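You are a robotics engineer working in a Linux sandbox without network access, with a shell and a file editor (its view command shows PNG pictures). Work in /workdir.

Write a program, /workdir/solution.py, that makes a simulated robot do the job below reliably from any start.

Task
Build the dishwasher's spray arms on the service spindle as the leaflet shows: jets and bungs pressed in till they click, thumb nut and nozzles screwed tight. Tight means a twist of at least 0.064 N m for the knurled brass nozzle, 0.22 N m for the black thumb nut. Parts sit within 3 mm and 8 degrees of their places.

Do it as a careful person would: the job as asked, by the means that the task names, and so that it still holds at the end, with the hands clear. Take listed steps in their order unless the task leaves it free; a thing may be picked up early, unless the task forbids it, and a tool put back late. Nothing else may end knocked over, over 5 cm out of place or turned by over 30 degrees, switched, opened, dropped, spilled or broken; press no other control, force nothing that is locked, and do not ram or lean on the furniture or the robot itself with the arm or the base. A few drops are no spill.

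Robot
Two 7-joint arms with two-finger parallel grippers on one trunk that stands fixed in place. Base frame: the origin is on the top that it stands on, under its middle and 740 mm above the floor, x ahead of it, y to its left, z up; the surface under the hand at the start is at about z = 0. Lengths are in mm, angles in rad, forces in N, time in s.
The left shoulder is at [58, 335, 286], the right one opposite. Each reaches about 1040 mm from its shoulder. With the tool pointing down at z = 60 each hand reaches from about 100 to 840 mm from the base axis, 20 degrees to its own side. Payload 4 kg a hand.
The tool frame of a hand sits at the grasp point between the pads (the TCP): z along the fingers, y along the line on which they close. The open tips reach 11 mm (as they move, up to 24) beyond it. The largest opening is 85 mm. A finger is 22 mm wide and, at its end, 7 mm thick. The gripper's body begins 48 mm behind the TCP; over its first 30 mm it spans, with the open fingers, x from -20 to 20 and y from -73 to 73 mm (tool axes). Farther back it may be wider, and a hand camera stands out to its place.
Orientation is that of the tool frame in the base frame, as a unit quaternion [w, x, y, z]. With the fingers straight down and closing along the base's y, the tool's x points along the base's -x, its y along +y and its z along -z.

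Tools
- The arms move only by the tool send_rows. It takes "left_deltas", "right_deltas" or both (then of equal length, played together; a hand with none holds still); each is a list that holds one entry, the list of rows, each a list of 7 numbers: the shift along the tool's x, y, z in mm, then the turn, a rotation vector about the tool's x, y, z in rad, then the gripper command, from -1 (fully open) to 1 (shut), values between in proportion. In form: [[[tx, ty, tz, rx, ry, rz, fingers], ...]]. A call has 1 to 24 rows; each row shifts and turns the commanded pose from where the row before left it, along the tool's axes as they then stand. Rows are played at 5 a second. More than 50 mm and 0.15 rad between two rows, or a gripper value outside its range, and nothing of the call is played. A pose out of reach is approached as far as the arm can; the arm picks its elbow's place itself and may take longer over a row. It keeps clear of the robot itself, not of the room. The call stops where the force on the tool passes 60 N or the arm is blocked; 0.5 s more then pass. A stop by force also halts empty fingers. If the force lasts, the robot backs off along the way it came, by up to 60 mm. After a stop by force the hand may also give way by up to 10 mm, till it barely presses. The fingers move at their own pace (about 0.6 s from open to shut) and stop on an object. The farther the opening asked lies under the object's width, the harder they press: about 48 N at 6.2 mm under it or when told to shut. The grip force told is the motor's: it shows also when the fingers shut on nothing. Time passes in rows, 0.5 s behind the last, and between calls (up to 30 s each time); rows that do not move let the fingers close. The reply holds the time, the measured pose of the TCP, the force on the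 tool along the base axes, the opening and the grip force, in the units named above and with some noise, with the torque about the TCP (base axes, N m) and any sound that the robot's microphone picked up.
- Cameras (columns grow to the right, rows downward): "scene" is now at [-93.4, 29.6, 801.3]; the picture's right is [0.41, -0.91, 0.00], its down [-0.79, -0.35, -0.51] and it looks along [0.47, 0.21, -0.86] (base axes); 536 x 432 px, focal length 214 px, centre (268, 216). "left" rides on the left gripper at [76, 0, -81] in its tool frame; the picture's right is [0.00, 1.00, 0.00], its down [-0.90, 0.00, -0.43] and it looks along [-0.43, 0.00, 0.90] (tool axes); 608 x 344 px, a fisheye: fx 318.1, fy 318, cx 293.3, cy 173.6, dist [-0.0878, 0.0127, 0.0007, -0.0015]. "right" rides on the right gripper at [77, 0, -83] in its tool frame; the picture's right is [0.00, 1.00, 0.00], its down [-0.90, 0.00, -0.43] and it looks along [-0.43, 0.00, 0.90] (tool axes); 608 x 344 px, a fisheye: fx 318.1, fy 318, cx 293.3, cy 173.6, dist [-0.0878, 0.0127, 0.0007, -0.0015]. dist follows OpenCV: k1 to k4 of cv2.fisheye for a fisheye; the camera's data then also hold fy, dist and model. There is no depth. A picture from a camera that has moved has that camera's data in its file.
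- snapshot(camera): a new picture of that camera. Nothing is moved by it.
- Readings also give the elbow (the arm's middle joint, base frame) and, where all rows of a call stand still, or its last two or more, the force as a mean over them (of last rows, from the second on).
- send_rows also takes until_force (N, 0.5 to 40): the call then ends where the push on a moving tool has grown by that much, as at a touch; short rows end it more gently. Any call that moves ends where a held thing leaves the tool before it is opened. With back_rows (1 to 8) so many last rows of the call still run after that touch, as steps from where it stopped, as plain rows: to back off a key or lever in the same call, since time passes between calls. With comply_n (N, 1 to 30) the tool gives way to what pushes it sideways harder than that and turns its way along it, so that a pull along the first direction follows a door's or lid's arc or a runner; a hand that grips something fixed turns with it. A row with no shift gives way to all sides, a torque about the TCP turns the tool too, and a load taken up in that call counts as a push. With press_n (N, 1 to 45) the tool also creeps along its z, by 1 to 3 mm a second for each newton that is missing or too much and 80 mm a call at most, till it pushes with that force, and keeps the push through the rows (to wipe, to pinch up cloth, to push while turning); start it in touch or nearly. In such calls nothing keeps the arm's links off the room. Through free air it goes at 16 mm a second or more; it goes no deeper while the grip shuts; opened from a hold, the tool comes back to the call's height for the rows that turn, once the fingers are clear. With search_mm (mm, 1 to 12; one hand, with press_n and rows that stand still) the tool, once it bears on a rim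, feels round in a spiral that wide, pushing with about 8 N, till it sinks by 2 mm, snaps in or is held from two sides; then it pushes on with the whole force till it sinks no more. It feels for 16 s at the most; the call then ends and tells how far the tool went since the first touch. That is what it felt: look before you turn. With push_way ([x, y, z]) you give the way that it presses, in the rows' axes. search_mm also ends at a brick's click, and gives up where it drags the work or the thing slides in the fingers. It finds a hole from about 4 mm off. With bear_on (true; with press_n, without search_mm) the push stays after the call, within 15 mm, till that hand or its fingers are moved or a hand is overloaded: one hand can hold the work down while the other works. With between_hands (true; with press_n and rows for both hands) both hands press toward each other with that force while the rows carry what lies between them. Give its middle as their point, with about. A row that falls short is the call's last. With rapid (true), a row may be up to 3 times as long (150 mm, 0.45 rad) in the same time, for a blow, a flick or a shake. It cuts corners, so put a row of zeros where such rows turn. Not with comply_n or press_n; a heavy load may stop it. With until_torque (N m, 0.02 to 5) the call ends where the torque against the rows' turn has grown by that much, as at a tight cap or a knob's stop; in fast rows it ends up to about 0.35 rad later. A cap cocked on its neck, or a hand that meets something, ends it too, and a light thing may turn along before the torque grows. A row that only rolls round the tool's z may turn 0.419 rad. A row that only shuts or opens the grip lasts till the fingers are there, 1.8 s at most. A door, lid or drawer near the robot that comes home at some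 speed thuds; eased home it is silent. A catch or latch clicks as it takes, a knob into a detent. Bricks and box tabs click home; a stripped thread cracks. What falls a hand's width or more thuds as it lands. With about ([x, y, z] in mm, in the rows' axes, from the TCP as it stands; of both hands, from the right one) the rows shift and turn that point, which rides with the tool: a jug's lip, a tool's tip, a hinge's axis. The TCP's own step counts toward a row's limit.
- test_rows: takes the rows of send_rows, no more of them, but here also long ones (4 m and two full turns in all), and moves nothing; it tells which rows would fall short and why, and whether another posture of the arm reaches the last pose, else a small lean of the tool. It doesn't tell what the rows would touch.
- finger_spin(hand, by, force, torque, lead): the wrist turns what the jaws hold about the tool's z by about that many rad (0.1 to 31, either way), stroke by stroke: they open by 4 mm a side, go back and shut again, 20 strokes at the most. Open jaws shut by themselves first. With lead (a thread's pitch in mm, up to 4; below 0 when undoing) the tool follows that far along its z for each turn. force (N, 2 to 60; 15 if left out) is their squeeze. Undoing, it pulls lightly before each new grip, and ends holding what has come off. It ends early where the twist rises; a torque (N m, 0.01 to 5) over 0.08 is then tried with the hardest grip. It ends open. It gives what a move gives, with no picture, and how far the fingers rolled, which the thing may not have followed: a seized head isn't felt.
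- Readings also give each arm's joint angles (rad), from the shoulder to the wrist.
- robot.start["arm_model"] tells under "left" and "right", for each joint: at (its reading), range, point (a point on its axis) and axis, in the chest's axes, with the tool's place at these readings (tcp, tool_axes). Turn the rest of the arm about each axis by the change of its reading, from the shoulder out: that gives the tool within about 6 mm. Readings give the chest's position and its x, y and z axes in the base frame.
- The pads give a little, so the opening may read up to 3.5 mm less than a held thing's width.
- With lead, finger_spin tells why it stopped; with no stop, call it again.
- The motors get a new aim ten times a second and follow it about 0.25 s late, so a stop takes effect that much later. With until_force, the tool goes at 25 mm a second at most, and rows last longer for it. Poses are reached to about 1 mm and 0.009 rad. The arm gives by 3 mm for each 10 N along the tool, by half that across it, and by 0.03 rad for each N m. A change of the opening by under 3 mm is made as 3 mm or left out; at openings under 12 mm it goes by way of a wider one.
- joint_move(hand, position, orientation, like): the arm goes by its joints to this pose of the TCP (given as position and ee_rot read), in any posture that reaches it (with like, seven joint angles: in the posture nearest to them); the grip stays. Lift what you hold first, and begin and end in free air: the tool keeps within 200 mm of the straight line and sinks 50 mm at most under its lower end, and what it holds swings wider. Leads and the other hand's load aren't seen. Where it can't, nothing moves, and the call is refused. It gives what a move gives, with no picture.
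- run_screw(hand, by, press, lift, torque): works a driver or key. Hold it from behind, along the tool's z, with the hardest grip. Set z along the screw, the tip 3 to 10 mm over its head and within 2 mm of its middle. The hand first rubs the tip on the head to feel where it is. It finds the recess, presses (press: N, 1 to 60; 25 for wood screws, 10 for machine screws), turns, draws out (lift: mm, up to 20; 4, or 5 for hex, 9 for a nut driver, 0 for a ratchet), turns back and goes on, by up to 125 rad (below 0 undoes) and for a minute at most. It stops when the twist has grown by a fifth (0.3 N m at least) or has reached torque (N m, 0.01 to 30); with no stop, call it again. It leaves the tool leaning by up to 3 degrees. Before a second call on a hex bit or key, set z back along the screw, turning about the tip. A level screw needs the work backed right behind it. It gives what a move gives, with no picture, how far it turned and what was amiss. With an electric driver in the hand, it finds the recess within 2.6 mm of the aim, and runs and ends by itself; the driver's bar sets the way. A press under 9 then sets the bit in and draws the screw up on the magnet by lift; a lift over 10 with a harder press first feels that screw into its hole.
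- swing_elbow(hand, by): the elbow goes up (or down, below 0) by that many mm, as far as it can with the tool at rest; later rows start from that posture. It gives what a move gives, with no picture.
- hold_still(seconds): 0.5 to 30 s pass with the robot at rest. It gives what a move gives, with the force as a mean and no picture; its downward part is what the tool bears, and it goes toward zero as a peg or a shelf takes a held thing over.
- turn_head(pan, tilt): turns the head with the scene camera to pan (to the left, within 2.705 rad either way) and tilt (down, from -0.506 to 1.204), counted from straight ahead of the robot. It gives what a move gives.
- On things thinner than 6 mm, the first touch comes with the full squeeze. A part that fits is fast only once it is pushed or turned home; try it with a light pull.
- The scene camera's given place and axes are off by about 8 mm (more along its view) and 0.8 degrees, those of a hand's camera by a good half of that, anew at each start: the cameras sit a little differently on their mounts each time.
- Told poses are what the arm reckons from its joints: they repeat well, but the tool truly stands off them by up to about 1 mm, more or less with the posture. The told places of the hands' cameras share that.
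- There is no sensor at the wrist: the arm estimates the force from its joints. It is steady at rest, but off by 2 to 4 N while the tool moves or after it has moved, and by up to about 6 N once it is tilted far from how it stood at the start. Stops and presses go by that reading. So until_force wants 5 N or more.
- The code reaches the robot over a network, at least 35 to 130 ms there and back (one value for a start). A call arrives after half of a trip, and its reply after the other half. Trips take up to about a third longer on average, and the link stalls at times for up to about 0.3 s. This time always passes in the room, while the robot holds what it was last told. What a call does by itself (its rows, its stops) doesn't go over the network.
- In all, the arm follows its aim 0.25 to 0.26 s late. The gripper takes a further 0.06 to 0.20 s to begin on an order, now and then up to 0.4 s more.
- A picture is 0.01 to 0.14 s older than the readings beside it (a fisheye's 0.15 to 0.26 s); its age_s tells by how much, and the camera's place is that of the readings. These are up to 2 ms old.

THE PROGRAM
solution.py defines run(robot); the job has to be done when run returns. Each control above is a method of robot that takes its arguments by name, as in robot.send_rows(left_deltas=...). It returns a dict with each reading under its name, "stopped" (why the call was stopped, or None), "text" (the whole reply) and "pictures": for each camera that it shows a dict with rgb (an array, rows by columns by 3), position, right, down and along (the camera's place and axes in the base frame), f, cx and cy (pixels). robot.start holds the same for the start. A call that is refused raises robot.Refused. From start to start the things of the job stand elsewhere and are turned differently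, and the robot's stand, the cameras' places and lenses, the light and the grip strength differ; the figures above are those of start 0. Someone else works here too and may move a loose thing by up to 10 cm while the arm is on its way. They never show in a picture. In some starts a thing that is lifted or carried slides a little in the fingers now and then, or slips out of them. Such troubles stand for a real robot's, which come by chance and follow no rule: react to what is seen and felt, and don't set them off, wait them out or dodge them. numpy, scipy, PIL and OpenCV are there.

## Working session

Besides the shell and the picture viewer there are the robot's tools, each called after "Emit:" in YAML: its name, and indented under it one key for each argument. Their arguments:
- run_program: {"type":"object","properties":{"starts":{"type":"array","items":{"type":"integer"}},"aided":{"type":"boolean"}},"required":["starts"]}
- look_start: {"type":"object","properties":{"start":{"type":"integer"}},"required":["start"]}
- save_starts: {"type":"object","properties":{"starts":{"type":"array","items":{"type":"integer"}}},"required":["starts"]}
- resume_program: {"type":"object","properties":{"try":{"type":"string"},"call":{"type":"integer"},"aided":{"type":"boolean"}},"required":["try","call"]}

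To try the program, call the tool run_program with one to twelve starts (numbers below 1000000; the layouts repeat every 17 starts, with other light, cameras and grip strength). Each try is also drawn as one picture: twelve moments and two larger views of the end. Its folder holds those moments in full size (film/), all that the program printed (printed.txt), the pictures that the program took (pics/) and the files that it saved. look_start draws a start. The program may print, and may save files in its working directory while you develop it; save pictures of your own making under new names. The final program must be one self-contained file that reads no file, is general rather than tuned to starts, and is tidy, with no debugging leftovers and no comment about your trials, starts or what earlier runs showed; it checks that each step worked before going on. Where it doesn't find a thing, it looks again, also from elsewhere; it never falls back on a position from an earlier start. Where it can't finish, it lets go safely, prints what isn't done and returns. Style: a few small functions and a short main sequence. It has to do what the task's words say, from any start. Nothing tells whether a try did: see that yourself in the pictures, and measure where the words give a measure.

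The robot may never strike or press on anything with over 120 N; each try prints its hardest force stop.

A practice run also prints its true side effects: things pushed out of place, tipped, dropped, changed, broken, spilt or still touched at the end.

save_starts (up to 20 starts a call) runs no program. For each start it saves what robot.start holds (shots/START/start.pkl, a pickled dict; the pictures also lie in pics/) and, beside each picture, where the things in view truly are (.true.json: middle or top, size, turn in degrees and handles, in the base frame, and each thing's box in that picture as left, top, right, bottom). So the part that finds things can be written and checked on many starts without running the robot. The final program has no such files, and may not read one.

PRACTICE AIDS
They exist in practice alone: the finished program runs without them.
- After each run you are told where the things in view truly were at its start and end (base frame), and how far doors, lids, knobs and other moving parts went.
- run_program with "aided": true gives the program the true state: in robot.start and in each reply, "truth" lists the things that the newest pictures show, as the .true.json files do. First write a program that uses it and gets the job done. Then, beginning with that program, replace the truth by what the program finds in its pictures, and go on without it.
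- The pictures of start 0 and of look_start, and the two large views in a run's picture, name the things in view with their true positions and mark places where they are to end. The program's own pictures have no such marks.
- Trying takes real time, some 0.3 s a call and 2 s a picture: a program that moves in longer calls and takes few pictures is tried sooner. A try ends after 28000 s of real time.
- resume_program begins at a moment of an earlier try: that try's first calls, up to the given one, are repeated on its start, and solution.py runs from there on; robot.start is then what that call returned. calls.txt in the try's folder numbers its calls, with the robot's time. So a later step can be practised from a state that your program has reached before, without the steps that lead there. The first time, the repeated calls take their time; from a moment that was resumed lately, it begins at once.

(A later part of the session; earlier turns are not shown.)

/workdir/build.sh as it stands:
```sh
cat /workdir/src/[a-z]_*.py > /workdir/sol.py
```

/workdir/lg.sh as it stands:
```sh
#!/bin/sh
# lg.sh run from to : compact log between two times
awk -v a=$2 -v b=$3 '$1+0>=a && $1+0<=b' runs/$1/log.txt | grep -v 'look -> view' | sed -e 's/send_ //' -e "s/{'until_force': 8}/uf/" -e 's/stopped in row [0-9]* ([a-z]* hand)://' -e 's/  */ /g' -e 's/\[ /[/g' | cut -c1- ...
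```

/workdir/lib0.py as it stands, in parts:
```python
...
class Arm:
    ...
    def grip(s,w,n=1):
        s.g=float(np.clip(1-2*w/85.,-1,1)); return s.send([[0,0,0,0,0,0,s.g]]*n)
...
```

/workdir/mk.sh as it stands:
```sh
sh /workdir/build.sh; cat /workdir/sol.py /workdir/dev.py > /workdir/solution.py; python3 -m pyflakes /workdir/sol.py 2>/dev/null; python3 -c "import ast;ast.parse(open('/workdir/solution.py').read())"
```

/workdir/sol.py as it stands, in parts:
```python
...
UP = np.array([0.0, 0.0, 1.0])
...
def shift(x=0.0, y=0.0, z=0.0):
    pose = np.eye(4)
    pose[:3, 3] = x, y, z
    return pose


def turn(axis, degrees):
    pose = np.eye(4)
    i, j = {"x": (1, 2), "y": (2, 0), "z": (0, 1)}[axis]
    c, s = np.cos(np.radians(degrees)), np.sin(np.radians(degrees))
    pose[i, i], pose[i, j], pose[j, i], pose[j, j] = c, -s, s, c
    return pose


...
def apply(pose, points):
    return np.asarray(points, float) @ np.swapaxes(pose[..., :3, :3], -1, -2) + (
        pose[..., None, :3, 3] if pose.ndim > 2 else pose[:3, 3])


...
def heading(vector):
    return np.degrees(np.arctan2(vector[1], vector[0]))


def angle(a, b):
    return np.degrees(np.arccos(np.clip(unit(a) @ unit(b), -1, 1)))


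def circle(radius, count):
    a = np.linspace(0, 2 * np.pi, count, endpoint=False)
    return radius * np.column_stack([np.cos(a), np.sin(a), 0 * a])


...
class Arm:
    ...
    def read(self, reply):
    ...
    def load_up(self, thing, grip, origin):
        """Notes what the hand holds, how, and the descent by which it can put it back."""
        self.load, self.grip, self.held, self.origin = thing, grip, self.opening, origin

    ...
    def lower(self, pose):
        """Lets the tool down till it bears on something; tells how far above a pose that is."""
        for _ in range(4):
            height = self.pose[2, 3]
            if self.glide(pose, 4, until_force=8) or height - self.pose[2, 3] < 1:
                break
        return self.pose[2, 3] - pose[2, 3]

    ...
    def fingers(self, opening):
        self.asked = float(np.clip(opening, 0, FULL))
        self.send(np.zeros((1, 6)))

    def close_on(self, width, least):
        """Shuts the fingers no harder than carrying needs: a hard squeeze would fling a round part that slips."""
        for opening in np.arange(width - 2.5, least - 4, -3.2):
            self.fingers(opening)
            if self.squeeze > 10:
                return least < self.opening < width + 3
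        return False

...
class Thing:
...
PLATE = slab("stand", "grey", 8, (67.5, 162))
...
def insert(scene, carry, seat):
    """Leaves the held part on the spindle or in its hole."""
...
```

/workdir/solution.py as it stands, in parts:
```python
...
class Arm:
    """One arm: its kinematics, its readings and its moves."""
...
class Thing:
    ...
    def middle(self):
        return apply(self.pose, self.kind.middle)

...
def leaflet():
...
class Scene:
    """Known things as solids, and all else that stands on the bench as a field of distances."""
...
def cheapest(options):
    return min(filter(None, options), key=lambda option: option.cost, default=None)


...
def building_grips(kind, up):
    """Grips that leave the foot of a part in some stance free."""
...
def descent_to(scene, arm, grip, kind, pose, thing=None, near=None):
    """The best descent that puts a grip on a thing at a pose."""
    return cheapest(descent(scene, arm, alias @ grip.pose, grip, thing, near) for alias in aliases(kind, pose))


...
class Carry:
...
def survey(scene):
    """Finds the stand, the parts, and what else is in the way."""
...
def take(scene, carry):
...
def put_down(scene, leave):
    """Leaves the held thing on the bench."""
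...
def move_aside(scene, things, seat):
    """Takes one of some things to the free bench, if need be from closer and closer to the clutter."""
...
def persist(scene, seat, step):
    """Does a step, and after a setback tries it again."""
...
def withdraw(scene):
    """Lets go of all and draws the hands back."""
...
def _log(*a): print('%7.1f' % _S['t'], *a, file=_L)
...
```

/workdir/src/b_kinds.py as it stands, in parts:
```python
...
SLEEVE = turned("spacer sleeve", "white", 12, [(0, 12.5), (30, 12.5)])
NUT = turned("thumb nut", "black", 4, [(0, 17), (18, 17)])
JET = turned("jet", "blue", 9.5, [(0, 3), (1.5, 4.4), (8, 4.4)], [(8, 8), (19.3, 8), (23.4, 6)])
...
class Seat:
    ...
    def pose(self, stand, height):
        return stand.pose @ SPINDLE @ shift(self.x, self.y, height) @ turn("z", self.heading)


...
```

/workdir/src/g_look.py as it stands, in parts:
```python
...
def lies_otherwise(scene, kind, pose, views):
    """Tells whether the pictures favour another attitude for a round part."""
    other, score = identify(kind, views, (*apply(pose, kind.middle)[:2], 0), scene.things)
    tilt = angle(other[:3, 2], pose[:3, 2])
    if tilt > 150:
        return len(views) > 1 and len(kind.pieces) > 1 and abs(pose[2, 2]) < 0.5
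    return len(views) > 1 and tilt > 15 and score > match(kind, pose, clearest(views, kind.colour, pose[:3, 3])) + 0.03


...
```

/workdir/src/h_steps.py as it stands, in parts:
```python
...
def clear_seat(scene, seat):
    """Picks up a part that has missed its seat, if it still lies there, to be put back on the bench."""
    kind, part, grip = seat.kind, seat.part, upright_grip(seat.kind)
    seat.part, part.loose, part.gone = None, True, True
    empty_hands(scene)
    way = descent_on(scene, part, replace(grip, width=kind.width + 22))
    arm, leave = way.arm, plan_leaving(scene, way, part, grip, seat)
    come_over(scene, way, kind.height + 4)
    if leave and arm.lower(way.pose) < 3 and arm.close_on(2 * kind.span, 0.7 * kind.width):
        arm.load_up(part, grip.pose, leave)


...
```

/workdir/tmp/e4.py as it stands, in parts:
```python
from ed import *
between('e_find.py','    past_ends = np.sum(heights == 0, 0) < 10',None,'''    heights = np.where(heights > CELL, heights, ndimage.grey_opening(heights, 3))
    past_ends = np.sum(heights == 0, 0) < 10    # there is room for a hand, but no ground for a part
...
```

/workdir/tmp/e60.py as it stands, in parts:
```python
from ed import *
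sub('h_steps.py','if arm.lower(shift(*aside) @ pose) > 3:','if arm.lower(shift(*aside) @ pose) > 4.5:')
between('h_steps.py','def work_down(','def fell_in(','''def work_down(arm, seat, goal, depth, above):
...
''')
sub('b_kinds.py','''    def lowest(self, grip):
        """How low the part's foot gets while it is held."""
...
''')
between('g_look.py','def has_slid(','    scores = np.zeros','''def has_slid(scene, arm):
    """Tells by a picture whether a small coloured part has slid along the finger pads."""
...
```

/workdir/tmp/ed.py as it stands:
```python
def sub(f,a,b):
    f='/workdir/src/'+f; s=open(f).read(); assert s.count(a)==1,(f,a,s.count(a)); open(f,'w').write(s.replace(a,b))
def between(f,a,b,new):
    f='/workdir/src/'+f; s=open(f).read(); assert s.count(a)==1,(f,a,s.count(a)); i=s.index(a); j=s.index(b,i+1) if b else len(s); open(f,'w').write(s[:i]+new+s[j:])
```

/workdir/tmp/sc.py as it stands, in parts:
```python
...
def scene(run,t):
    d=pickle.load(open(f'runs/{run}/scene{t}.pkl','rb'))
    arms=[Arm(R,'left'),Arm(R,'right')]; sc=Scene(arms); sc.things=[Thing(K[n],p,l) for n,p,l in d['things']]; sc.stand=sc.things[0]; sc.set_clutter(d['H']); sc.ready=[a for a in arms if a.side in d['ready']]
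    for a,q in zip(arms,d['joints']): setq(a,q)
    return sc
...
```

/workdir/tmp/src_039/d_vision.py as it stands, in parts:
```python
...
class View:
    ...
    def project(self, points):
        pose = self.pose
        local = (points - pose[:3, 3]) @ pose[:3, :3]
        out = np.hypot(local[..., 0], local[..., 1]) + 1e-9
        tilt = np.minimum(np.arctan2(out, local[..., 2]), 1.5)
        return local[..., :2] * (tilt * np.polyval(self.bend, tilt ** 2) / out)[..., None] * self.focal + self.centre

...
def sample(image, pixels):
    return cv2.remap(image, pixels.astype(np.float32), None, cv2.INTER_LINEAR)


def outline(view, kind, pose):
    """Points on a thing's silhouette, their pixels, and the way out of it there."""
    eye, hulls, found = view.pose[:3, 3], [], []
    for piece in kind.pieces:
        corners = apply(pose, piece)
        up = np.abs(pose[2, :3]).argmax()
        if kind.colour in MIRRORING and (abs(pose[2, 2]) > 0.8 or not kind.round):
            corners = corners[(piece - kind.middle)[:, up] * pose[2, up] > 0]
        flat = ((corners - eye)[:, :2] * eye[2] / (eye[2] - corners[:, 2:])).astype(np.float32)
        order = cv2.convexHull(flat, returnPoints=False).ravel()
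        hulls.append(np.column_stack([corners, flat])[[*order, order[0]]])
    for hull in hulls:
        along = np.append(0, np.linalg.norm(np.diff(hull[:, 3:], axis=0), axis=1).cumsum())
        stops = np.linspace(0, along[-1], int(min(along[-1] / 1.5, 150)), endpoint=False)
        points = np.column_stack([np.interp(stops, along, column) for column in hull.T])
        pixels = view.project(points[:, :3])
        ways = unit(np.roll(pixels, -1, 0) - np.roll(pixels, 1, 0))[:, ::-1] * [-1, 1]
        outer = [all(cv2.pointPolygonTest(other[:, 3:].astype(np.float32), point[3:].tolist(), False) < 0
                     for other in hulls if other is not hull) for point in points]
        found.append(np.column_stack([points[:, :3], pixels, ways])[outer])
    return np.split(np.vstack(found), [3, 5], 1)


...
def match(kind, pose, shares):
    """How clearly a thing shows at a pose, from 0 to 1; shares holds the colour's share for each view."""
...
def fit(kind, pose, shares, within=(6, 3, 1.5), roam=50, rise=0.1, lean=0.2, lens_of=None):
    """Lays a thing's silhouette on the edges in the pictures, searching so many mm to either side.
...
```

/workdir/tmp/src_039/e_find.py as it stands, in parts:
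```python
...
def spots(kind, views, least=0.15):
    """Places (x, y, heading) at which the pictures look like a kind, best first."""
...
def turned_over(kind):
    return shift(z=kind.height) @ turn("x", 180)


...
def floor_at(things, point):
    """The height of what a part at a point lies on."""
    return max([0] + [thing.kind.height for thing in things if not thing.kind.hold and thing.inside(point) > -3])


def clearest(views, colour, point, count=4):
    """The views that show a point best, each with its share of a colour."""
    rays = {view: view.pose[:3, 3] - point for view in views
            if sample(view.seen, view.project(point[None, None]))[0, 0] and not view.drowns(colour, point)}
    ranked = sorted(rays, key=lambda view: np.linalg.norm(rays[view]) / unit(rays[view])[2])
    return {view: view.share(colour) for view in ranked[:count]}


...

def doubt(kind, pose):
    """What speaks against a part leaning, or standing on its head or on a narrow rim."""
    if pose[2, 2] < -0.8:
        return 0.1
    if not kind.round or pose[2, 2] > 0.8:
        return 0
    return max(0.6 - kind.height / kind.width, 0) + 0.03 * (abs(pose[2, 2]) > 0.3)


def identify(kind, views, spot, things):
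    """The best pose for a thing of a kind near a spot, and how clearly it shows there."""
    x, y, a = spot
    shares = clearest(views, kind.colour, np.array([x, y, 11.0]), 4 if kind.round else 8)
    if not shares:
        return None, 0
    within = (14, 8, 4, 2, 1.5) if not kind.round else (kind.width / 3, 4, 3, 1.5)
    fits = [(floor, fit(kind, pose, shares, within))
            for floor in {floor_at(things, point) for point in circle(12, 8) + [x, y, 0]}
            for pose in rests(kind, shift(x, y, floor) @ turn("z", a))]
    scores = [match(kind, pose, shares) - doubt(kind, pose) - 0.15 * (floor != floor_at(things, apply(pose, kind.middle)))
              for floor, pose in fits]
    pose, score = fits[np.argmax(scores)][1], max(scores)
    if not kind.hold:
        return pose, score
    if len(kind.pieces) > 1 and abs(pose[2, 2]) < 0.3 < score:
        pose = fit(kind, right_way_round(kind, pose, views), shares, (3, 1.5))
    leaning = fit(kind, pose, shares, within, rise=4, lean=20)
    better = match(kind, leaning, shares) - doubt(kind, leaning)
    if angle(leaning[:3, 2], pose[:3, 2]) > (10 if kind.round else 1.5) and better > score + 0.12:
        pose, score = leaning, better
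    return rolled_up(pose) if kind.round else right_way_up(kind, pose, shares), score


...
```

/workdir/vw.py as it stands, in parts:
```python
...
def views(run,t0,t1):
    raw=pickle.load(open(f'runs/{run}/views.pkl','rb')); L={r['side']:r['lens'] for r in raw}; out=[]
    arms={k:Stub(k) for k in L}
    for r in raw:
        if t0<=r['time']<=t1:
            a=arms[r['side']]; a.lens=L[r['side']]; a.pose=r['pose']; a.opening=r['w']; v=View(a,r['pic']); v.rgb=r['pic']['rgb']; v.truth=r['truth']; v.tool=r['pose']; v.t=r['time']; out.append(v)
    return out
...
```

View /workdir/tmp/m.png

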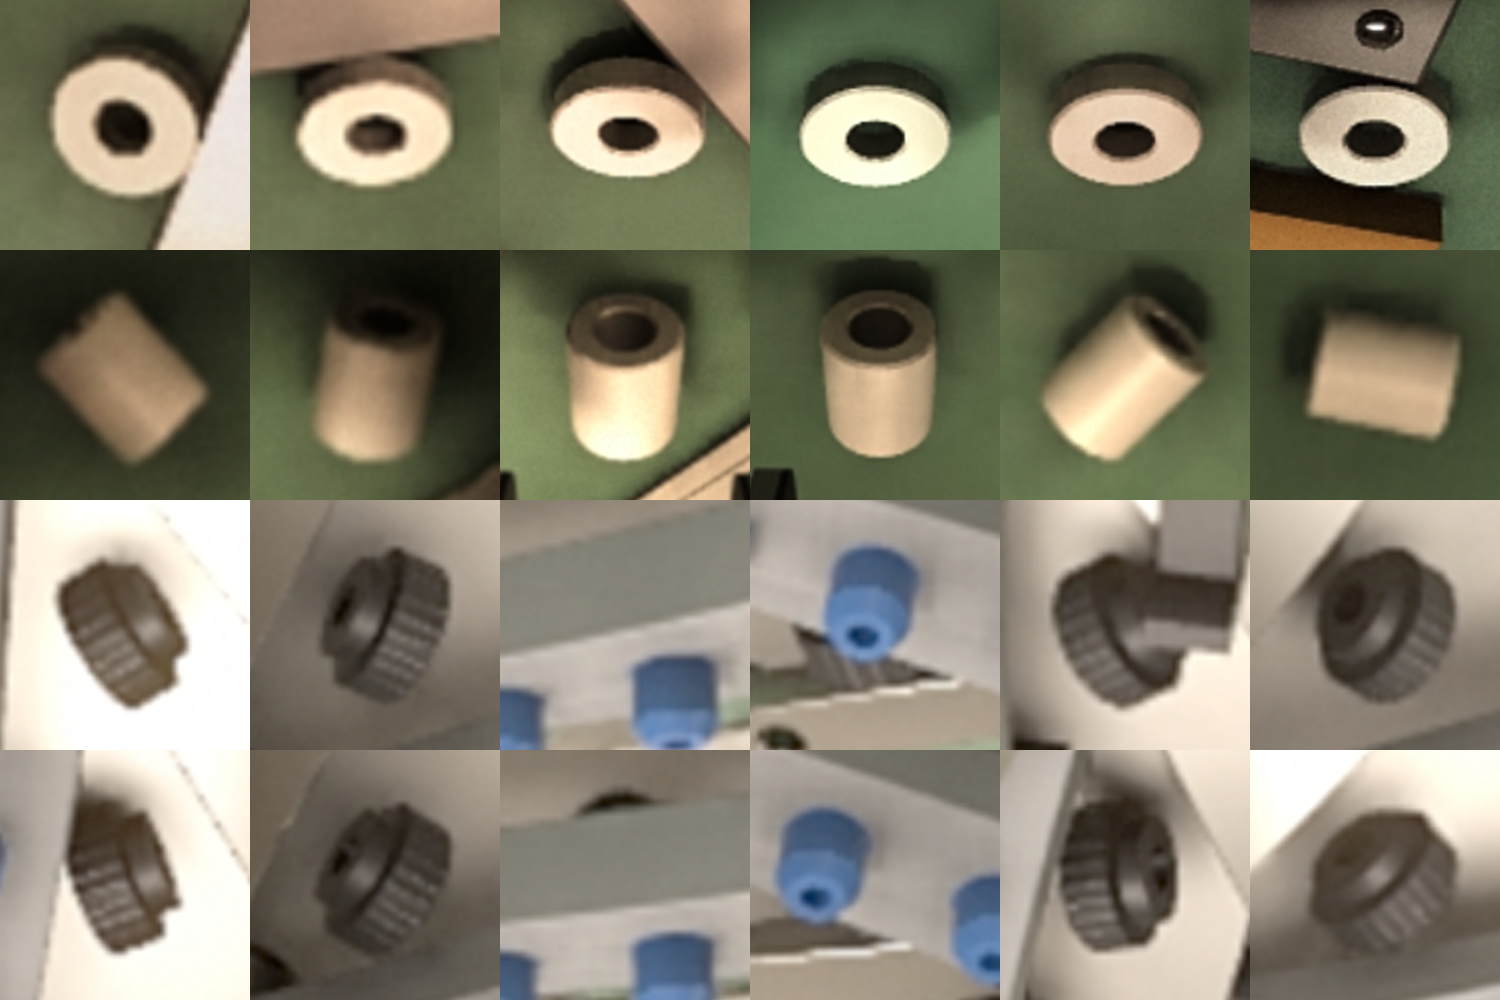

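```bash
cd /workdir/tmp && cat > e62.py <<'E'
from ed import *
sub('b_kinds.py','[(0, 17), (18, 17)])','[(0, 11.3), (4.5, 11.3)], [(4.5, 12), (7, 17), (18, 17)])')
sub('d_vision.py','''            corners = corners[(piece - kind.middle)[:, up] * pose[2, up] > 0]
''','''            corners = corners[(piece - kind.middle)[:, up] * pose[2, up] > 0]
        if not len(corners):
            continue
''')
sub('e_find.py','''def doubt(kind, pose):''','''def collar_line(view, middle):
    """How dark a line a picture shows where the collar of a thumb nut would stand, were it on its head."""
    towards = turn("z", heading(view.pose[:3, 3] - middle))
    arc = np.roll(circle(11.3, 48), 5, 0)[:11] + UP * 6.75
    points = middle + apply(towards, arc + np.outer(np.arange(-6, 6.1, 0.5), [1, 0, 0])[:, None])
    profile = np.log(sample(view.light, view.project(points)) + 0.02).mean(1)
    return (np.minimum(profile[:-12], profile[12:]) - profile[6:-6]).max()


def doubt(kind, pose):''')
E
python3 e62.py; cd ..; cat > tmp/q22.py <<'E'
import sys; sys.path.insert(0,'/workdir')
from vw import *
import re
def show(run,t0,t1,p):
    V=views(run,t0,t1); p=np.array(p,float); sh=clearest(V,'black',p,4)
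    if not sh: return
    up=fit(NUT,shift(p[0],p[1]),sh,(8,4,3,1.5)); dn=fit(NUT,shift(p[0],p[1])@turned_over(NUT),sh,(8,4,3,1.5))
    print(run,t0,'up %.2f dn %.2f'%(match(NUT,up,sh),match(NUT,dn,sh)),' '.join('%.2f/%.2f(%d)'%(collar_line(v,apply(up,NUT.middle)),collar_line(v,apply(dn,NUT.middle)),angle(v.pose[:3,3]-p,UP)) for v in sh))
for t0,t1 in ((1305,1306),(1319,1326),(1332,1346),(1358,1366),(1373,1381),(1386,1394),(1401,1410),(1527,1528)): show('040_start112',t0,t1,(308,35,9))
print()
for f in sorted(glob.glob('runs/03[379]_*/log.txt')):
    run=f.split('/')[1]; L=open(f).read().split('\n')
    s=[l for l in L if l.strip().startswith('thumb nut [')]
    if not s: continue
    P=lambda l:[float(x) for x in l.split('[')[1].split(']')[0].split()]
    show(run,0,float([l for l in L if 'survey ->' in l][0].split()[0]),P(s[0]))
    for l in L:
        if 'close_look -> thumb' in l: t=float(l.split()[0]); show(run,t-.1,t+.1,P(l))
E
python3 tmp/q22.py
```

```text
040_start112 1305 up 0.76 dn 0.76 -0.02/-0.02(6)
040_start112 1319 up 0.50 dn 0.79 0.36/0.34(23) 0.60/0.77(34)
040_start112 1332 up 0.34 dn 0.79 0.57/0.73(49) 1.04/1.22(50)
040_start112 1358 up 0.33 dn 0.74 0.02/0.03(11) 0.93/0.90(37)
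040_start112 1373 up 0.47 dn 0.59 -0.28/-0.16(25) 0.28/0.91(39)
040_start112 1386 up 0.66 dn 0.74 0.31/0.32(22) 0.71/0.74(50)
040_start112 1401 up 0.43 dn 0.66 1.06/0.99(35) 0.60/0.65(40)
040_start112 1527 up 0.86 dn 0.88 0.92/0.92(26)

033_start46 0 up 0.77 dn 0.71 -0.08/-0.03(44) -0.03/-0.03(35) -0.15/-0.04(35) -0.04/-0.17(54)
033_start46 851.8 up 0.89 dn 0.82 -0.03/-0.08(41)
033_start47 0 up 0.87 dn 0.57 -0.02/-0.02(16) -0.03/-0.02(32) -0.01/-0.04(34) -0.05/-0.02(40)
033_start47 744.9 up 0.95 dn 0.96 -0.02/-0.02(13)
033_start48 0 up 0.71 dn 0.63 -0.03/-0.09(22) -0.01/-0.01(31) -0.01/-0.05(14) -0.16/-0.02(49)
033_start50 0 up 0.85 dn 0.65 -0.01/-0.01(31) -0.00/-0.00(31) -0.02/-0.05(21) -0.01/-0.02(20)
033_start51 0 up 0.78 dn 0.60 -0.05/-0.02(44) -0.06/-0.05(32) -0.04/-0.04(31) -0.12/-0.06(47)
033_start51 1123.2 up 0.80 dn 0.81 -0.11/-0.15(42)
033_start55 0 up 0.84 dn 0.74 -0.15/-0.03(39) -0.23/-0.03(48) -0.04/-0.05(31) -0.09/-0.04(30)
033_start55 830.0 up 0.86 dn 0.86 0.01/0.01(27)
033_start57 0 up 0.73 dn 0.56 -0.03/-0.02(30) -0.03/-0.02(50) -0.03/-0.03(39) -0.06/-0.06(47)
033_start57 1070.7 up 0.75 dn 0.80 0.24/-0.21(27)
033_start66 0 up 0.64 dn 0.45 -0.02/-0.01(39) 0.00/0.25(14) -0.03/-0.02(45) -0.02/-0.03(38)
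033_start66 932.8 up 0.70 dn 0.75 0.02/0.03(26)
037_start100 0 up 0.65 dn 0.48 -0.02/-0.02(39) 0.00/0.53(14) -0.01/-0.02(43) -0.03/-0.03(38)
037_start100 1008.3 up 0.86 dn 0.87 -0.04/-0.04(27)
037_start101 0 up 0.68 dn 0.50 -0.01/-0.01(32) -0.00/-0.00(32) 0.00/0.00(21) -0.01/-0.01(20)
037_start101 997.6999999999999 up 0.80 dn 0.84 -0.03/-0.03(27)
037_start102 0 up 0.78 dn 0.71 -0.04/-0.05(35) -0.21/-0.03(44) -0.02/-0.01(31) -0.04/-0.04(32)
037_start102 856.1999999999999 up 0.88 dn 0.84 -0.04/-0.04(38)
037_start103 0 up 0.77 dn 0.59 -0.00/-0.00(38) -0.01/-0.02(11) -0.01/-0.01(10) -0.10/-0.02(42)
037_start103 909.1 up 0.81 dn 0.82 0.24/-0.09(27)
037_start103 998.6 up 0.95 dn 0.96 -0.07/-0.07(27)
037_start104 0 up 0.85 dn 0.70 -0.00/-0.00(39) -0.01/-0.01(30) -0.01/-0.01(21) -0.01/-0.01(21)
037_start104 927.9 up 0.95 dn 0.96 -0.11/-0.10(28)
037_start105 0 up 0.79 dn 0.70 -0.02/-0.02(29) -0.04/-0.04(39) -0.11/-0.06(40) -0.14/-0.08(51)
037_start106 0 up 0.84 dn 0.78 -0.02/-0.02(39) -0.16/-0.01(49) -0.06/-0.02(30) -0.02/-0.02(31)
037_start106 885.5 up 0.92 dn 0.93 -0.03/-0.03(28)
037_start107 0 up 0.83 dn 0.67 -0.02/-0.05(31) -0.04/-0.03(37) -0.15/-0.05(37) -0.09/-0.07(51)
037_start107 802.5 up 0.69 dn 0.71 0.05/-0.04(27)
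037_start108 0 up 0.73 dn 0.59 -0.03/-0.03(31) -0.02/-0.03(50) -0.05/-0.10(39) -0.07/-0.07(42)
037_start108 835.5 up 0.68 dn 0.70 -0.04/-0.02(28)
037_start109 0 up 0.83 dn 0.69 -0.03/-0.06(31) -0.02/-0.02(34) -0.07/-0.03(36) -0.20/-0.05(51)
037_start109 918.1 up 0.88 dn 0.90 -0.04/-0.03(25)
037_start110 0 up 0.60 dn 0.45 -0.01/-0.01(30) -0.01/0.15(10) -0.01/-0.01(27) -0.01/-0.04(32)
037_start110 1019.9 up 0.89 dn 0.90 -0.02/-0.00(27)
037_start111 0 up 0.67 dn 0.54 -0.00/-0.01(19) -0.01/0.00(26) -0.01/-0.01(25) -0.04/-0.03(51)
039_start112 0 up 0.62 dn 0.47 -0.01/-0.02(11) -0.00/0.05(6) -0.03/-0.02(33) 0.00/0.01(30)
039_start112 1165.5 up 0.33 dn 0.36 -0.02/-0.02(14)
039_start113 0 up 0.69 dn 0.50 -0.00/0.12(2) -0.01/-0.02(36) 0.00/0.00(36) -0.00/-0.00(27)
039_start113 874.6 up 0.89 dn 0.91 0.00/0.00(26)
039_start114 0 up 0.83 dn 0.82 -0.10/-0.03(35) -0.16/-0.02(45) -0.15/-0.03(35) 0.00/-0.16(53)
039_start114 939.1 up 0.90 dn 0.91 -0.06/-0.06(27)
039_start115 0 up 0.87 dn 0.50 -0.01/-0.09(32) -0.02/-0.04(34) -0.17/-0.05(40) -0.20/-0.05(50)
039_start115 885.1 up 0.82 dn 0.86 -0.05/-0.08(40)
039_start116 0 up 0.78 dn 0.76 -0.34/-0.31(22) 0.01/0.01(27) -0.01/-0.15(15) -0.03/-0.00(49)
039_start116 892.1 up 0.78 dn 0.79 0.04/-0.04(28)
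039_start117 0 up 0.63 dn 0.54 -0.02/-0.02(39) -0.00/0.46(14) -0.01/-0.02(44) -0.00/-0.01(38)
039_start117 1251.2 up 0.75 dn 0.84 -0.06/-0.05(27)
039_start118 0 up 0.75 dn 0.67 -0.01/-0.01(32) -0.01/-0.01(30) -0.00/-0.01(21) -0.02/-0.03(20)
039_start118 826.0 up 0.90 dn 0.91 -0.05/-0.03(27)
039_start119 0 up 0.90 dn 0.55 -0.02/-0.04(35) -0.15/-0.03(45) -0.04/-0.05(31) -0.07/-0.03(32)
039_start119 969.8 up 0.90 dn 0.92 -0.05/-0.09(39)
039_start120 0 up 0.72 dn 0.63 -0.01/-0.02(39) -0.02/-0.02(10) -0.01/0.00(11) -0.06/-0.06(43)
039_start120 850.1 up 0.85 dn 0.89 -0.02/-0.01(26)
039_start121 0 up 0.85 dn 0.71 -0.02/-0.02(38) -0.01/-0.01(29) -0.01/-0.01(21) -0.00/-0.00(20)
039_start121 878.1 up 0.89 dn 0.91 -0.11/-0.06(28)
039_start122 0 up 0.76 dn 0.73 -0.01/0.00(29) -0.05/-0.05(39) -0.02/-0.04(40) -0.10/-0.06(51)
039_start122 777.9 up 0.74 dn 0.76 -0.32/-0.11(27)
039_start123 0 up 0.89 dn 0.75 -0.00/-0.00(40) -0.21/-0.02(48) -0.01/-0.01(31) -0.05/-0.03(31)
039_start123 899.9 up 0.91 dn 0.93 -0.02/-0.02(28)
```

```bash
cd /workdir/tmp && cat > e63.py <<'E'
from ed import *
between('e_find.py','def collar_line(','def identify(','''def collar_line(middle, views):
    """How dark a line the slanting views show where the collar of a thumb nut on its head would stand."""
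    arc = np.roll(circle(11.3, 48), 5, 0)[:11] + UP * 6.75
    arcs, depths = arc + np.outer(np.arange(-6, 6.1, 0.5), [1, 0, 0])[:, None], []
    for view in views:
        ray = view.pose[:3, 3] - middle
        if angle(ray, UP) > 18:
            pixels = view.project(middle + apply(turn("z", heading(ray)), arcs))
            light = np.log(sample(view.light, pixels) + 0.02).mean(1)
            depths.append(max((np.minimum(light[:-12], light[12:]) - light[6:-6]).max(), 0))
    return np.mean(depths or 0)


def doubt(kind, pose, views):
    """What speaks against a part leaning, or standing on its head or on a narrow rim."""
    if pose[2, 2] < -0.8:
        return 0.2 - min(collar_line(apply(pose, kind.middle), views), 0.3) if kind is NUT else 0.1
    if not kind.round or pose[2, 2] > 0.8:
        return 0
    return max(0.6 - kind.height / kind.width, 0) + 0.03 * (abs(pose[2, 2]) > 0.3)


''')
sub('e_find.py','''    scores = [match(kind, pose, shares) - doubt(kind, pose) - 0.15 * (floor != floor_at(things, apply(pose, kind.middle)))
              for floor, pose in fits]''','''    scores = [match(kind, pose, shares) - doubt(kind, pose, shares)
              - 0.15 * (floor != floor_at(things, apply(pose, kind.middle))) for floor, pose in fits]''')
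sub('e_find.py','doubt(kind, leaning)','doubt(kind, leaning, shares)')
sub('g_look.py','len(kind.pieces) > 1 and abs(pose[2, 2]) < 0.5','len(kind.pieces) > 1 and (abs(pose[2, 2]) < 0.5 or kind is NUT)')
sub('h_steps.py','''    if leave and arm.lower(way.pose) < 3 and arm.close_on(2 * kind.span, 0.7 * kind.width):
        arm.load_up(part, grip.pose, leave)
''','''    if leave and arm.lower(way.pose) < 3 and arm.close_on(2 * kind.span, 0.6 * kind.width):
        arm.load_up(part, grip.pose, leave)
    else:
        arm.fingers(way.opening)
''')
E
python3 e63.py; cd ..; sh mk.sh; cat tmp/v1.py; cat > tmp/q23.py <<'E'
import sys; sys.path.insert(0,'/workdir')
from vw import *
from sc import scene
def show(run,t0,t1,p,things):
    V=views(run,t0,t1); pose,s=identify(NUT,V,(*p[:2],0),things)
    print(run,t0,apply(pose,NUT.middle),'tilt %.0f hd %.0f score %.2f'%(angle(pose[:3,2],UP),heading(-pose[:3,2]),s), [np.round(x[:2]) for x in spots(NUT,V)[:2]])
th=scene('039_start112',1261).things[:3]
for t0,t1 in ((1305,1306),(1319,1326),(1332,1346),(1358,1366),(1373,1381),(1386,1394),(1401,1410),(1527,1528)): show('040_start112',t0,t1,(308,35,9),th)
show('039_start112',1240,1250,(326,3),th); show('039_start112',1250,1262,(326,3),th)
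L=open('runs/035_start23/log.txt').read().split('\n'); n=[l for l in L if l.strip().startswith('stand [')][0]; print(n)
st=Thing(PLATE,shift(*[float(x) for x in n.split('[')[1].split(']')[0].split()][:2]),False)
for t0,t1,p in ((3181,3191,(382,549)),(3207,3216,(382,549)),(3556,3565,(372,561)),(3581,3591,(372,561))): show('035_start23',t0,t1,p,[st])
print([t for t in views('035_start23',3181,3191)[0].truth if 'nut' in t['name']],[t for t in views('035_start23',3556,3565)[0].truth if 'nut' in t['name']])
E
python3 tmp/q23.py
```

```text
# survey detection on the pictures of whole runs, against the truth told at the start
import sys,re; sys.path.insert(0,'/workdir')
from vw import *
import json
for run in sys.argv[1:]:
    L=open(f'runs/{run}/log.txt').read(); t=float(re.search(r'([\d.]+) survey ->',L)[1]); V=views(run,0,t)
    old=re.findall(r'^      (\D+) \[(.*?)\] tilt (\d+) hd (\S+)',L,re.M)
    sc=Scene([]); find_stand(sc,V); sc.set_clutter(clutter(V,sc.things))
    for v in V: v.hide(sc.fixtures)
    t0=time.time()
    for kind,count in STOCK.items(): sc.things+=detect(kind,count,V,sc.things,partial(in_work_area,sc,sc.stand.middle,np.inf))
    out=[]
    for n,p,tl,hd in old:
        p=np.array(p.split(),float); c=min((x for x in sc.things if x.kind.name==n),key=lambda x:np.linalg.norm(x.middle-p),default=None)
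        if c is None: out.append(f'{n} MISSING'); continue
        h=heading(-c.pose[:3,2]); d=np.linalg.norm(c.middle-p); dh=abs((h-float(hd)+180)%360-180)*(c.kind.round and int(tl)>45)
        if d>1.2 or dh>8: out.append('%s %s d %.1f hd %s->%.0f'%(n,p,d,hd,h))
    print(run,len(old),len(sc.things),out,'%.0fs'%(time.time()-t0))
040_start112 1305 [307.56  35.92   9.  ] tilt 0 hd -18 score 0.76 [array([306.,  38.]), array([460., -26.])]
040_start112 1319 [307.36  36.2    8.97] tilt 180 hd 138 score 0.88 [array([308.,  36.]), array([460., -34.])]
040_start112 1332 [307.04  36.27   8.98] tilt 180 hd 141 score 0.90 [array([304.,  34.]), array([374., -30.])]
040_start112 1358 [306.97  36.2    8.98] tilt 180 hd 152 score 0.83 [array([306.,  38.]), array([410., 120.])]
040_start112 1373 [306.98  36.49   8.98] tilt 180 hd -145 score 0.69 [array([ 382., -160.]), array([376., 106.])]
040_start112 1386 [307.13  36.44   8.99] tilt 180 hd 55 score 0.83 [array([310.,  36.]), array([608.,  34.])]
040_start112 1401 [306.44  35.5    9.03] tilt 168 hd 117 score 0.90 [array([380., 118.]), array([306.,  42.])]
040_start112 1527 [306.71  36.4    9.  ] tilt 180 hd -112 score 0.97 [array([310.,  32.]), array([404.,  34.])]
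039_start112 1240 [325.29   4.92   8.99] tilt 0 hd -88 score 0.46 [array([326.,   4.]), array([634.,  26.])]
039_start112 1250 [326.1    5.09   8.99] tilt 0 hd 150 score 0.58 [array([620.,  22.]), array([622., -30.])]
      stand [357.3 619.7   4. ] tilt 0 hd 0.1
035_start23 3181 [383.03 548.53  24.98] tilt 90 hd 34 score 0.52 [array([384., 548.]), array([342., 584.])]
035_start23 3207 [383.27 548.79  24.94] tilt 90 hd 35 score 0.60 [array([380., 546.]), array([324., 774.])]
035_start23 3556 [372.13 561.32  24.98] tilt 90 hd 28 score 0.42 [array([534., 602.]), array([562., 628.])]
035_start23 3581 [371.41 561.67  24.95] tilt 90 hd 29 score 0.47 [array([592., 534.]), array([368., 556.])]
[{'name': 'black thumb nut', 'centre': [382.0, 549.0, 25.0], 'size': [34.0, 34.0, 18.0], 'yaw': 126.0, 'tilt': 90, 'foot_top_z': [3.0, 47.0]}] [{'name': 'black thumb nut', 'centre': [372.0, 561.0, 25.0], 'size': [34.0, 34.0, 18.0], 'yaw': 120.0, 'tilt': 90, 'foot_top_z': [1.0, 49.0]}]
```

```bash
cd /workdir && cat > tmp/tail3.py <<'E'

# ======== practice harness ========
import os as _os
def _to(scene, thing, up, poses):
    for grip in building_grips(NUT, up):
        for arm in scene.ready:
            t = descent_to(scene, arm, grip, NUT, thing.pose, thing)
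            l = t and cheapest(descent_to(scene, arm, grip, NUT, p, thing, t.joints) for p in poses)
            if l:
                thing.sure = True; take(scene, Carry(thing, grip, t, l)); put_down(scene, l); return
    raise RuntimeError('harness')
def _part(robot):
    case = int(_os.getcwd().split('start')[-1]) % 4
    scene = Scene([Arm(robot, "left"), Arm(robot, "right")]); survey(scene); todo = leaflet(); seat = todo[-3]
    for s in todo[:2] + todo[-5:-4]: persist(scene, s, fit_part)
    nut = [t for t in scene.things if t.kind is NUT][0]
    if case == 3:
        _to(scene, nut, 1, [scene.stand.pose @ shift(-88, 22)]); _log('HARNESS nut beside the plate', nut.middle)
    persist(scene, todo[-4], fit_part)
    if case < 3:
        nut.pose = nut.pose @ turned_over(NUT); nut.sure = True; nut.views = ()
        move_aside(scene, [nut], seat); _log('HARNESS nut on its rim', nut.middle)
        if case < 2: _to(scene, nut, 0, [shift(*nut.middle[:2])]); _log('HARNESS nut on its head', nut.middle)
        if case == 1: nut.sure = True
        else: nut.gone = True
    try: persist(scene, seat, fit_part)
    except Setback as e: print('Stopped', e)
    withdraw(scene)
_run = _part
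E
sh mk.sh; cat tmp/tail3.py >> solution.py
```

```text
(no output)
```

Emit:
run_program:
  starts: [112,113,114,115]
  aided: true

```text
start 112: the program crashed; ended at 338 s after 156 calls; force stops 0; side effects: none; picture: runs/041_start112/film.png
truly, at the start (base frame, mm): bearing ring middle [213.0, -276.0, 5.0], turned -83.0 degrees; grey wash arm middle [249.0, -30.0, 11.0], turned -91.0 degrees; spacer sleeve middle [424.0, -205.0, 15.0], turned -96.0 degrees; steel rinse arm middle [341.0, -326.0, 7.0], turned 88.0 degrees; blue jet middle [427.0, 22.0, 16.0], turned 5.0 degrees; blue jet middle [371.0, 71.0, 16.0], turned 74.0 degrees; blue jet middle [318.0, 145.0, 8.0], turned 94.0 degrees; blue jet middle [306.0, -15.0, 8.0], turned 84.0 degrees; blue jet middle [427.0, 91.0, 16.0], turned 27.0 degrees; blue jet middle [132.0, 199.0, 8.0], turned -103.0 degrees; red bung middle [190.0, -2.0, 11.0], turned 175.0 degrees; red bung middle [408.0, 365.0, 11.0], turned 77.0 degrees; knurled brass nozzle middle [191.0, -123.0, 10.0], turned 70.0 degrees; knurled brass nozzle middle [510.0, 82.0, 10.0], turned 102.0 degrees; black thumb nut middle [504.0, -44.0, 9.0], turned 8.0 degrees; spray arm leaflet middle [650.0, -28.0, 133.0], turned -93.0 degrees
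truly, at the end (base frame, mm): grey wash arm middle [390.0, -29.0, 48.0], turned -90.0 degrees; steel rinse arm middle [390.0, -30.0, 96.0], turned 180.0 degrees; blue jet middle [427.0, 22.0, 16.0], turned 5.0 degrees; blue jet middle [371.0, 71.0, 16.0], turned 74.0 degrees; blue jet middle [318.0, 145.0, 8.0], turned 94.0 degrees; blue jet middle [306.0, -15.0, 8.0], turned 84.0 degrees; blue jet middle [427.0, 91.0, 16.0], turned 27.0 degrees; blue jet middle [132.0, 199.0, 8.0], turned -103.0 degrees; red bung middle [190.0, -2.0, 11.0], turned 175.0 degrees; red bung middle [408.0, 365.0, 11.0], turned 77.0 degrees; knurled brass nozzle middle [191.0, -123.0, 10.0], turned 70.0 degrees; knurled brass nozzle middle [510.0, 82.0, 10.0], turned 102.0 degrees; black thumb nut middle [504.0, -44.0, 9.0], turned 8.0 degrees; spray arm leaflet middle [650.0, -28.0, 133.0], turned -93.0 degrees
276 setback: the rinse arm slipped
time 338, cpu 30
Traceback (most recent call last):
  File "solution.py", line 1809, in run
    try: _run(_Proxy(robot))
         ~~~~^^^^^^^^^^^^^^^
  File "solution.py", line 1833, in _part
    move_aside(scene, [nut], seat); _log('HARNESS nut on its rim', nut.middle)
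    ~~~~~~~~~~^^^^^^^^^^^^^^^^^^^^
  File "solution.py", line 1663, in move_aside
    raise Setback(f"no hand gets at the {seat.kind.name}")
<run_path>.Setback: no hand gets at the thumb nut

start 113: the program crashed; ended at 238 s after 121 calls; force stops 0; side effects: none; picture: runs/041_start113/film.png
truly, at the start (base frame, mm): bearing ring middle [273.0, -221.0, 5.0], turned 125.0 degrees; grey wash arm middle [216.0, 33.0, 11.0], turned 124.0 degrees; spacer sleeve middle [365.0, -152.0, 15.0], turned 20.0 degrees; steel rinse arm middle [488.0, -262.0, 7.0], turned -36.0 degrees; blue jet middle [195.0, 219.0, 8.0], turned -22.0 degrees; blue jet middle [241.0, 225.0, 8.0], turned -170.0 degrees; blue jet middle [464.0, 354.0, 8.0], turned -125.0 degrees; blue jet middle [309.0, 241.0, 8.0], turned -43.0 degrees; blue jet middle [422.0, 82.0, 16.0], turned -158.0 degrees; blue jet middle [383.0, -24.0, 16.0], turned 37.0 degrees; red bung middle [518.0, 196.0, 11.0], turned -175.0 degrees; red bung middle [513.0, 151.0, 11.0], turned 83.0 degrees; knurled brass nozzle middle [376.0, 118.0, 18.0], turned -22.0 degrees; knurled brass nozzle middle [195.0, -225.0, 10.0], turned 37.0 degrees; black thumb nut middle [517.0, 87.0, 9.0], turned 134.0 degrees; short divider middle [335.0, -418.0, 36.0], turned 0.0 degrees
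truly, at the end (base frame, mm): bearing ring middle [389.0, 70.0, 33.0], turned -172.0 degrees; grey wash arm middle [390.0, 70.0, 48.0], turned 90.0 degrees; spacer sleeve middle [391.0, 70.0, 74.0], turned 39.0 degrees; steel rinse arm middle [390.0, 70.0, 96.0], turned 0.0 degrees; blue jet middle [195.0, 219.0, 8.0], turned -22.0 degrees; blue jet middle [241.0, 225.0, 8.0], turned -170.0 degrees; blue jet middle [464.0, 354.0, 8.0], turned -125.0 degrees; blue jet middle [309.0, 241.0, 8.0], turned -43.0 degrees; blue jet middle [422.0, 82.0, 16.0], turned -158.0 degrees; blue jet middle [383.0, -24.0, 16.0], turned 37.0 degrees; red bung middle [518.0, 196.0, 11.0], turned -175.0 degrees; red bung middle [513.0, 151.0, 11.0], turned 83.0 degrees; knurled brass nozzle middle [376.0, 118.0, 18.0], turned -22.0 degrees; knurled brass nozzle middle [195.0, -225.0, 10.0], turned 37.0 degrees; black thumb nut middle [517.0, 87.0, 9.0], turned 134.0 degrees; spray arm leaflet middle [659.0, 62.0, 133.0], turned -90.0 degrees
time 238, cpu 27
Traceback (most recent call last):
  File "solution.py", line 1809, in run
    try: _run(_Proxy(robot))
         ~~~~^^^^^^^^^^^^^^^
  File "solution.py", line 1833, in _part
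    move_aside(scene, [nut], seat); _log('HARNESS nut on its rim', nut.middle)
    ~~~~~~~~~~^^^^^^^^^^^^^^^^^^^^
  File "solution.py", line 1663, in move_aside
    raise Setback(f"no hand gets at the {seat.kind.name}")
<run_path>.Setback: no hand gets at the thumb nut

start 114: the program ran to its end; ended at 1830 s after 694 calls; force stops 0; side effects: none; picture: runs/041_start114/film.png
truly, at the start (base frame, mm): bearing ring middle [145.0, 49.0, 5.0], turned -57.0 degrees; grey wash arm middle [282.0, 16.0, 11.0], turned 94.0 degrees; spacer sleeve middle [174.0, -63.0, 15.0], turned -6.0 degrees; steel rinse arm middle [371.0, -222.0, 7.0], turned 152.0 degrees; blue jet middle [205.0, 382.0, 8.0], turned 60.0 degrees; blue jet middle [509.0, 258.0, 8.0], turned -106.0 degrees; blue jet middle [471.0, 193.0, 16.0], turned -64.0 degrees; blue jet middle [176.0, 212.0, 8.0], turned 44.0 degrees; blue jet middle [224.0, 216.0, 8.0], turned -179.0 degrees; blue jet middle [424.0, 257.0, 8.0], turned -73.0 degrees; red bung middle [499.0, 55.0, 11.0], turned 38.0 degrees; red bung middle [339.0, 465.0, 11.0], turned 69.0 degrees; knurled brass nozzle middle [395.0, -3.0, 18.0], turned 107.0 degrees; knurled brass nozzle middle [454.0, 104.0, 18.0], turned 68.0 degrees; black thumb nut middle [119.0, -117.0, 9.0], turned 27.0 degrees; spray arm leaflet middle [645.0, -24.0, 133.0], turned -85.0 degrees
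truly, at the end (base frame, mm): bearing ring middle [390.0, 70.0, 33.0], turned -28.0 degrees; grey wash arm middle [390.0, 71.0, 48.0], turned 90.0 degrees; spacer sleeve middle [390.0, 70.0, 74.0], turned -72.0 degrees; steel rinse arm middle [390.0, 70.0, 96.0], turned 180.0 degrees; blue jet middle [205.0, 382.0, 8.0], turned 60.0 degrees; blue jet middle [176.0, 212.0, 8.0], turned 44.0 degrees; blue jet middle [224.0, 216.0, 8.0], turned -179.0 degrees; red bung middle [339.0, 465.0, 11.0], turned 69.0 degrees; knurled brass nozzle middle [395.0, -3.0, 18.0], turned 107.0 degrees; black thumb nut middle [390.0, 70.0, 112.0], turned -166.0 degrees; small blue beaker rack middle [312.0, -720.0, 57.0], turned -90.0 degrees; long divider middle [335.0, -522.0, 36.0], turned 0.0 degrees; orange beaker middle [262.0, -925.0, 40.0], turned 0.0 degrees; orange beaker middle [350.0, -925.0, 40.0], turned 0.0 degrees; short divider middle [335.0, -470.0, 36.0], turned 0.0 degrees; hold-down grid middle [475.0, -720.0, 14.0], turned -90.0 degrees
218 setback: the fingers missed the spacer sleeve
432 setback: the thumb nut does not lie as it did
621 setback: no hand gets at the thumb nut
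720 setback: no hand gets at the thumb nut
899 setback: no hand gets at the thumb nut
1129 setback: a thumb nut is not to be found
1355 setback: the thumb nut does not lie as it did
time 1830, cpu 175

start 115: the program ran to its end; ended at 2447 s after 941 calls; force stops 0; side effects: none; picture: runs/041_start115/film.png
truly, at the start (base frame, mm): bearing ring middle [470.0, -109.0, 5.0], turned -128.0 degrees; grey wash arm middle [176.0, 30.0, 11.0], turned 99.0 degrees; spacer sleeve middle [285.0, -47.0, 15.0], turned 164.0 degrees; steel rinse arm middle [339.0, -260.0, 7.0], turned -97.0 degrees; blue jet middle [325.0, 409.0, 8.0], turned 151.0 degrees; blue jet middle [275.0, 164.0, 8.0], turned 26.0 degrees; blue jet middle [292.0, 81.0, 8.0], turned 16.0 degrees; blue jet middle [491.0, -7.0, 8.0], turned 6.0 degrees; blue jet middle [456.0, 257.0, 8.0], turned -177.0 degrees; blue jet middle [278.0, 236.0, 8.0], turned -143.0 degrees; red bung middle [482.0, 139.0, 11.0], turned -88.0 degrees; red bung middle [251.0, 49.0, 11.0], turned 173.0 degrees; knurled brass nozzle middle [430.0, 67.0, 18.0], turned 63.0 degrees; knurled brass nozzle middle [255.0, -124.0, 10.0], turned -34.0 degrees; black thumb nut middle [467.0, -274.0, 9.0], turned 46.0 degrees; spray arm leaflet middle [651.0, 142.0, 133.0], turned -88.0 degrees
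truly, at the end (base frame, mm): 
282 setback: no hand gets at the thumb nut
422 setback: the thumb nut does not lie as it did
573 setback: no hand gets at the thumb nut
664 setback: no hand gets at the thumb nut
830 setback: no hand gets at the thumb nut
1061 setback: the thumb nut slipped
1126 setback: the thumb nut does not lie as it did
1359 setback: no hand gets at the thumb nut
1610 setback: the thumb nut does not lie as it did
1893 setback: the thumb nut does not lie as it did
2156 setback: the thumb nut does not lie as it did
2437 setback: the thumb nut does not lie as it did
Stopped the thumb nut does not lie as it did
time 2447, cpu 251
```

```bash
cd /workdir
./lg.sh 041_start114 290 1830 190 | grep -v "^ *[0-9.]* #" | grep -v "plan_moving -> None" | head -70
```

```text
 295.3 close_look -> thumb nut [122.2 -116.9 9. ] tilt 180 hd 20.1 moved [0. -0. 0.] TRUE err [3.2 0.1 -0. ] tilt 0 yaw 27 (0.0s)
 303.0 put_down [248.3 25.7 25.4]
 325.5 HARNESS nut on its rim [240. 40. 17.]
 325.5 seek ('thumb nut', array([240., 40., 17.]))
 423.1 seek -> thumb nut [240.8 33.2 7.6] tilt 24 hd 166.5 score 0.78 TRUE err [-0.2 -6.8 -8.4] tilt 90 yaw 30 (5.8s)
 423.1 fit_part ('thumb nut', 0, 0)
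 423.1 plan_building -> thumb nut [240.8 33.2 7.6] tilt 24 hd 166.5 by left tilt 9/18 grip 0.4 cost 0.6/0.5 spare 14/14 to [387.4 68.8 141.4] (2.4s)
 423.1 take [245.6 30.8 27.6]
 431.5 !! SETBACK the thumb nut does not lie as it did
 434.2 seek ('thumb nut', array([240.8, 33.2, 7.6]))
 620.6 seek -> thumb nut [431. 120.7 17. ] tilt 28 hd 100.9 score 0.68 TRUE err [190. 80.7 1. ] tilt 90 yaw 30 (14.6s)
 620.6 fit_part ('thumb nut', 0, 0)
 620.6 plan_building -> None (3.5s)
 620.6 !! SETBACK no hand gets at the thumb nut
 620.6 seek ('thumb nut', array([431. , 120.7, 17. ]))
 720.0 seek -> thumb nut [429.8 116.1 17. ] tilt 28 hd 99.0 score 0.73 TRUE err [188.8 76.1 1. ] tilt 90 yaw 30 (5.2s)
 720.0 fit_part ('thumb nut', 0, 0)
 720.0 plan_building -> None (3.1s)
 720.0 !! SETBACK no hand gets at the thumb nut
 720.0 seek ('thumb nut', array([429.8, 116.1, 17. ]))
 898.9 seek -> thumb nut [430.3 119.5 17. ] tilt 20 hd 107.1 score 0.72 TRUE err [189.3 79.5 1. ] tilt 90 yaw 30 (9.2s)
 898.9 fit_part ('thumb nut', 0, 0)
 898.9 plan_building -> None (3.4s)
 898.9 !! SETBACK no hand gets at the thumb nut
 898.9 seek ('thumb nut', array([430.3, 119.5, 17. ]))
 1129.0 !! SETBACK a thumb nut is not to be found
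 1129.0 seek ('thumb nut', array([430.3, 119.5, 17. ]))
 1346.7 seek -> thumb nut [240.5 41.2 9. ] tilt 0 hd 86.5 score 0.49 TRUE err [-0.5 1.2 -7. ] tilt 90 yaw 30 (9.2s)
 1346.7 fit_part ('thumb nut', 0, 0)
 1346.7 plan_building -> thumb nut [240.5 41.2 9. ] tilt 0 hd 86.5 by right tilt 0/0 grip 0.0 cost 0.5/0.5 spare 14/14 to [390.9 70. 139.1] (1.7s)
 1346.7 take [240.5 41.2 27.1]
 1355.1 !! SETBACK the thumb nut does not lie as it did
 1358.0 seek ('thumb nut', array([240.5, 41.2, 9. ]))
 1587.0 seek -> thumb nut [241. 37.8 17. ] tilt 90 hd 119.5 score 0.55 TRUE err [-0. -2.2 1. ] tilt 90 yaw 30 (13.3s)
 1587.0 fit_part ('thumb nut', 0, 0)
 1587.0 plan_building -> thumb nut [241. 37.8 17. ] tilt 90 hd 119.5 by left tilt 32/58 grip 0.5 cost 1.1/1.5 spare 14/14 to [382.5 65.2 139.1] (1.0s)
 1587.0 take [249.9 22.1 26.7]
 1594.0 close_look -> thumb nut [240.7 40.2 17. ] tilt 90 hd 123.8 moved [-0.3 2.5 -0. ] TRUE err [-0.3 0.2 1. ] tilt 90 yaw 30 (0.2s)
 1601.2 insert ('thumb nut', 0, 0, array([382.5, 65.2, 139.1]))
 1618.0 screw_tight ('thumb nut', 0, 0)
```

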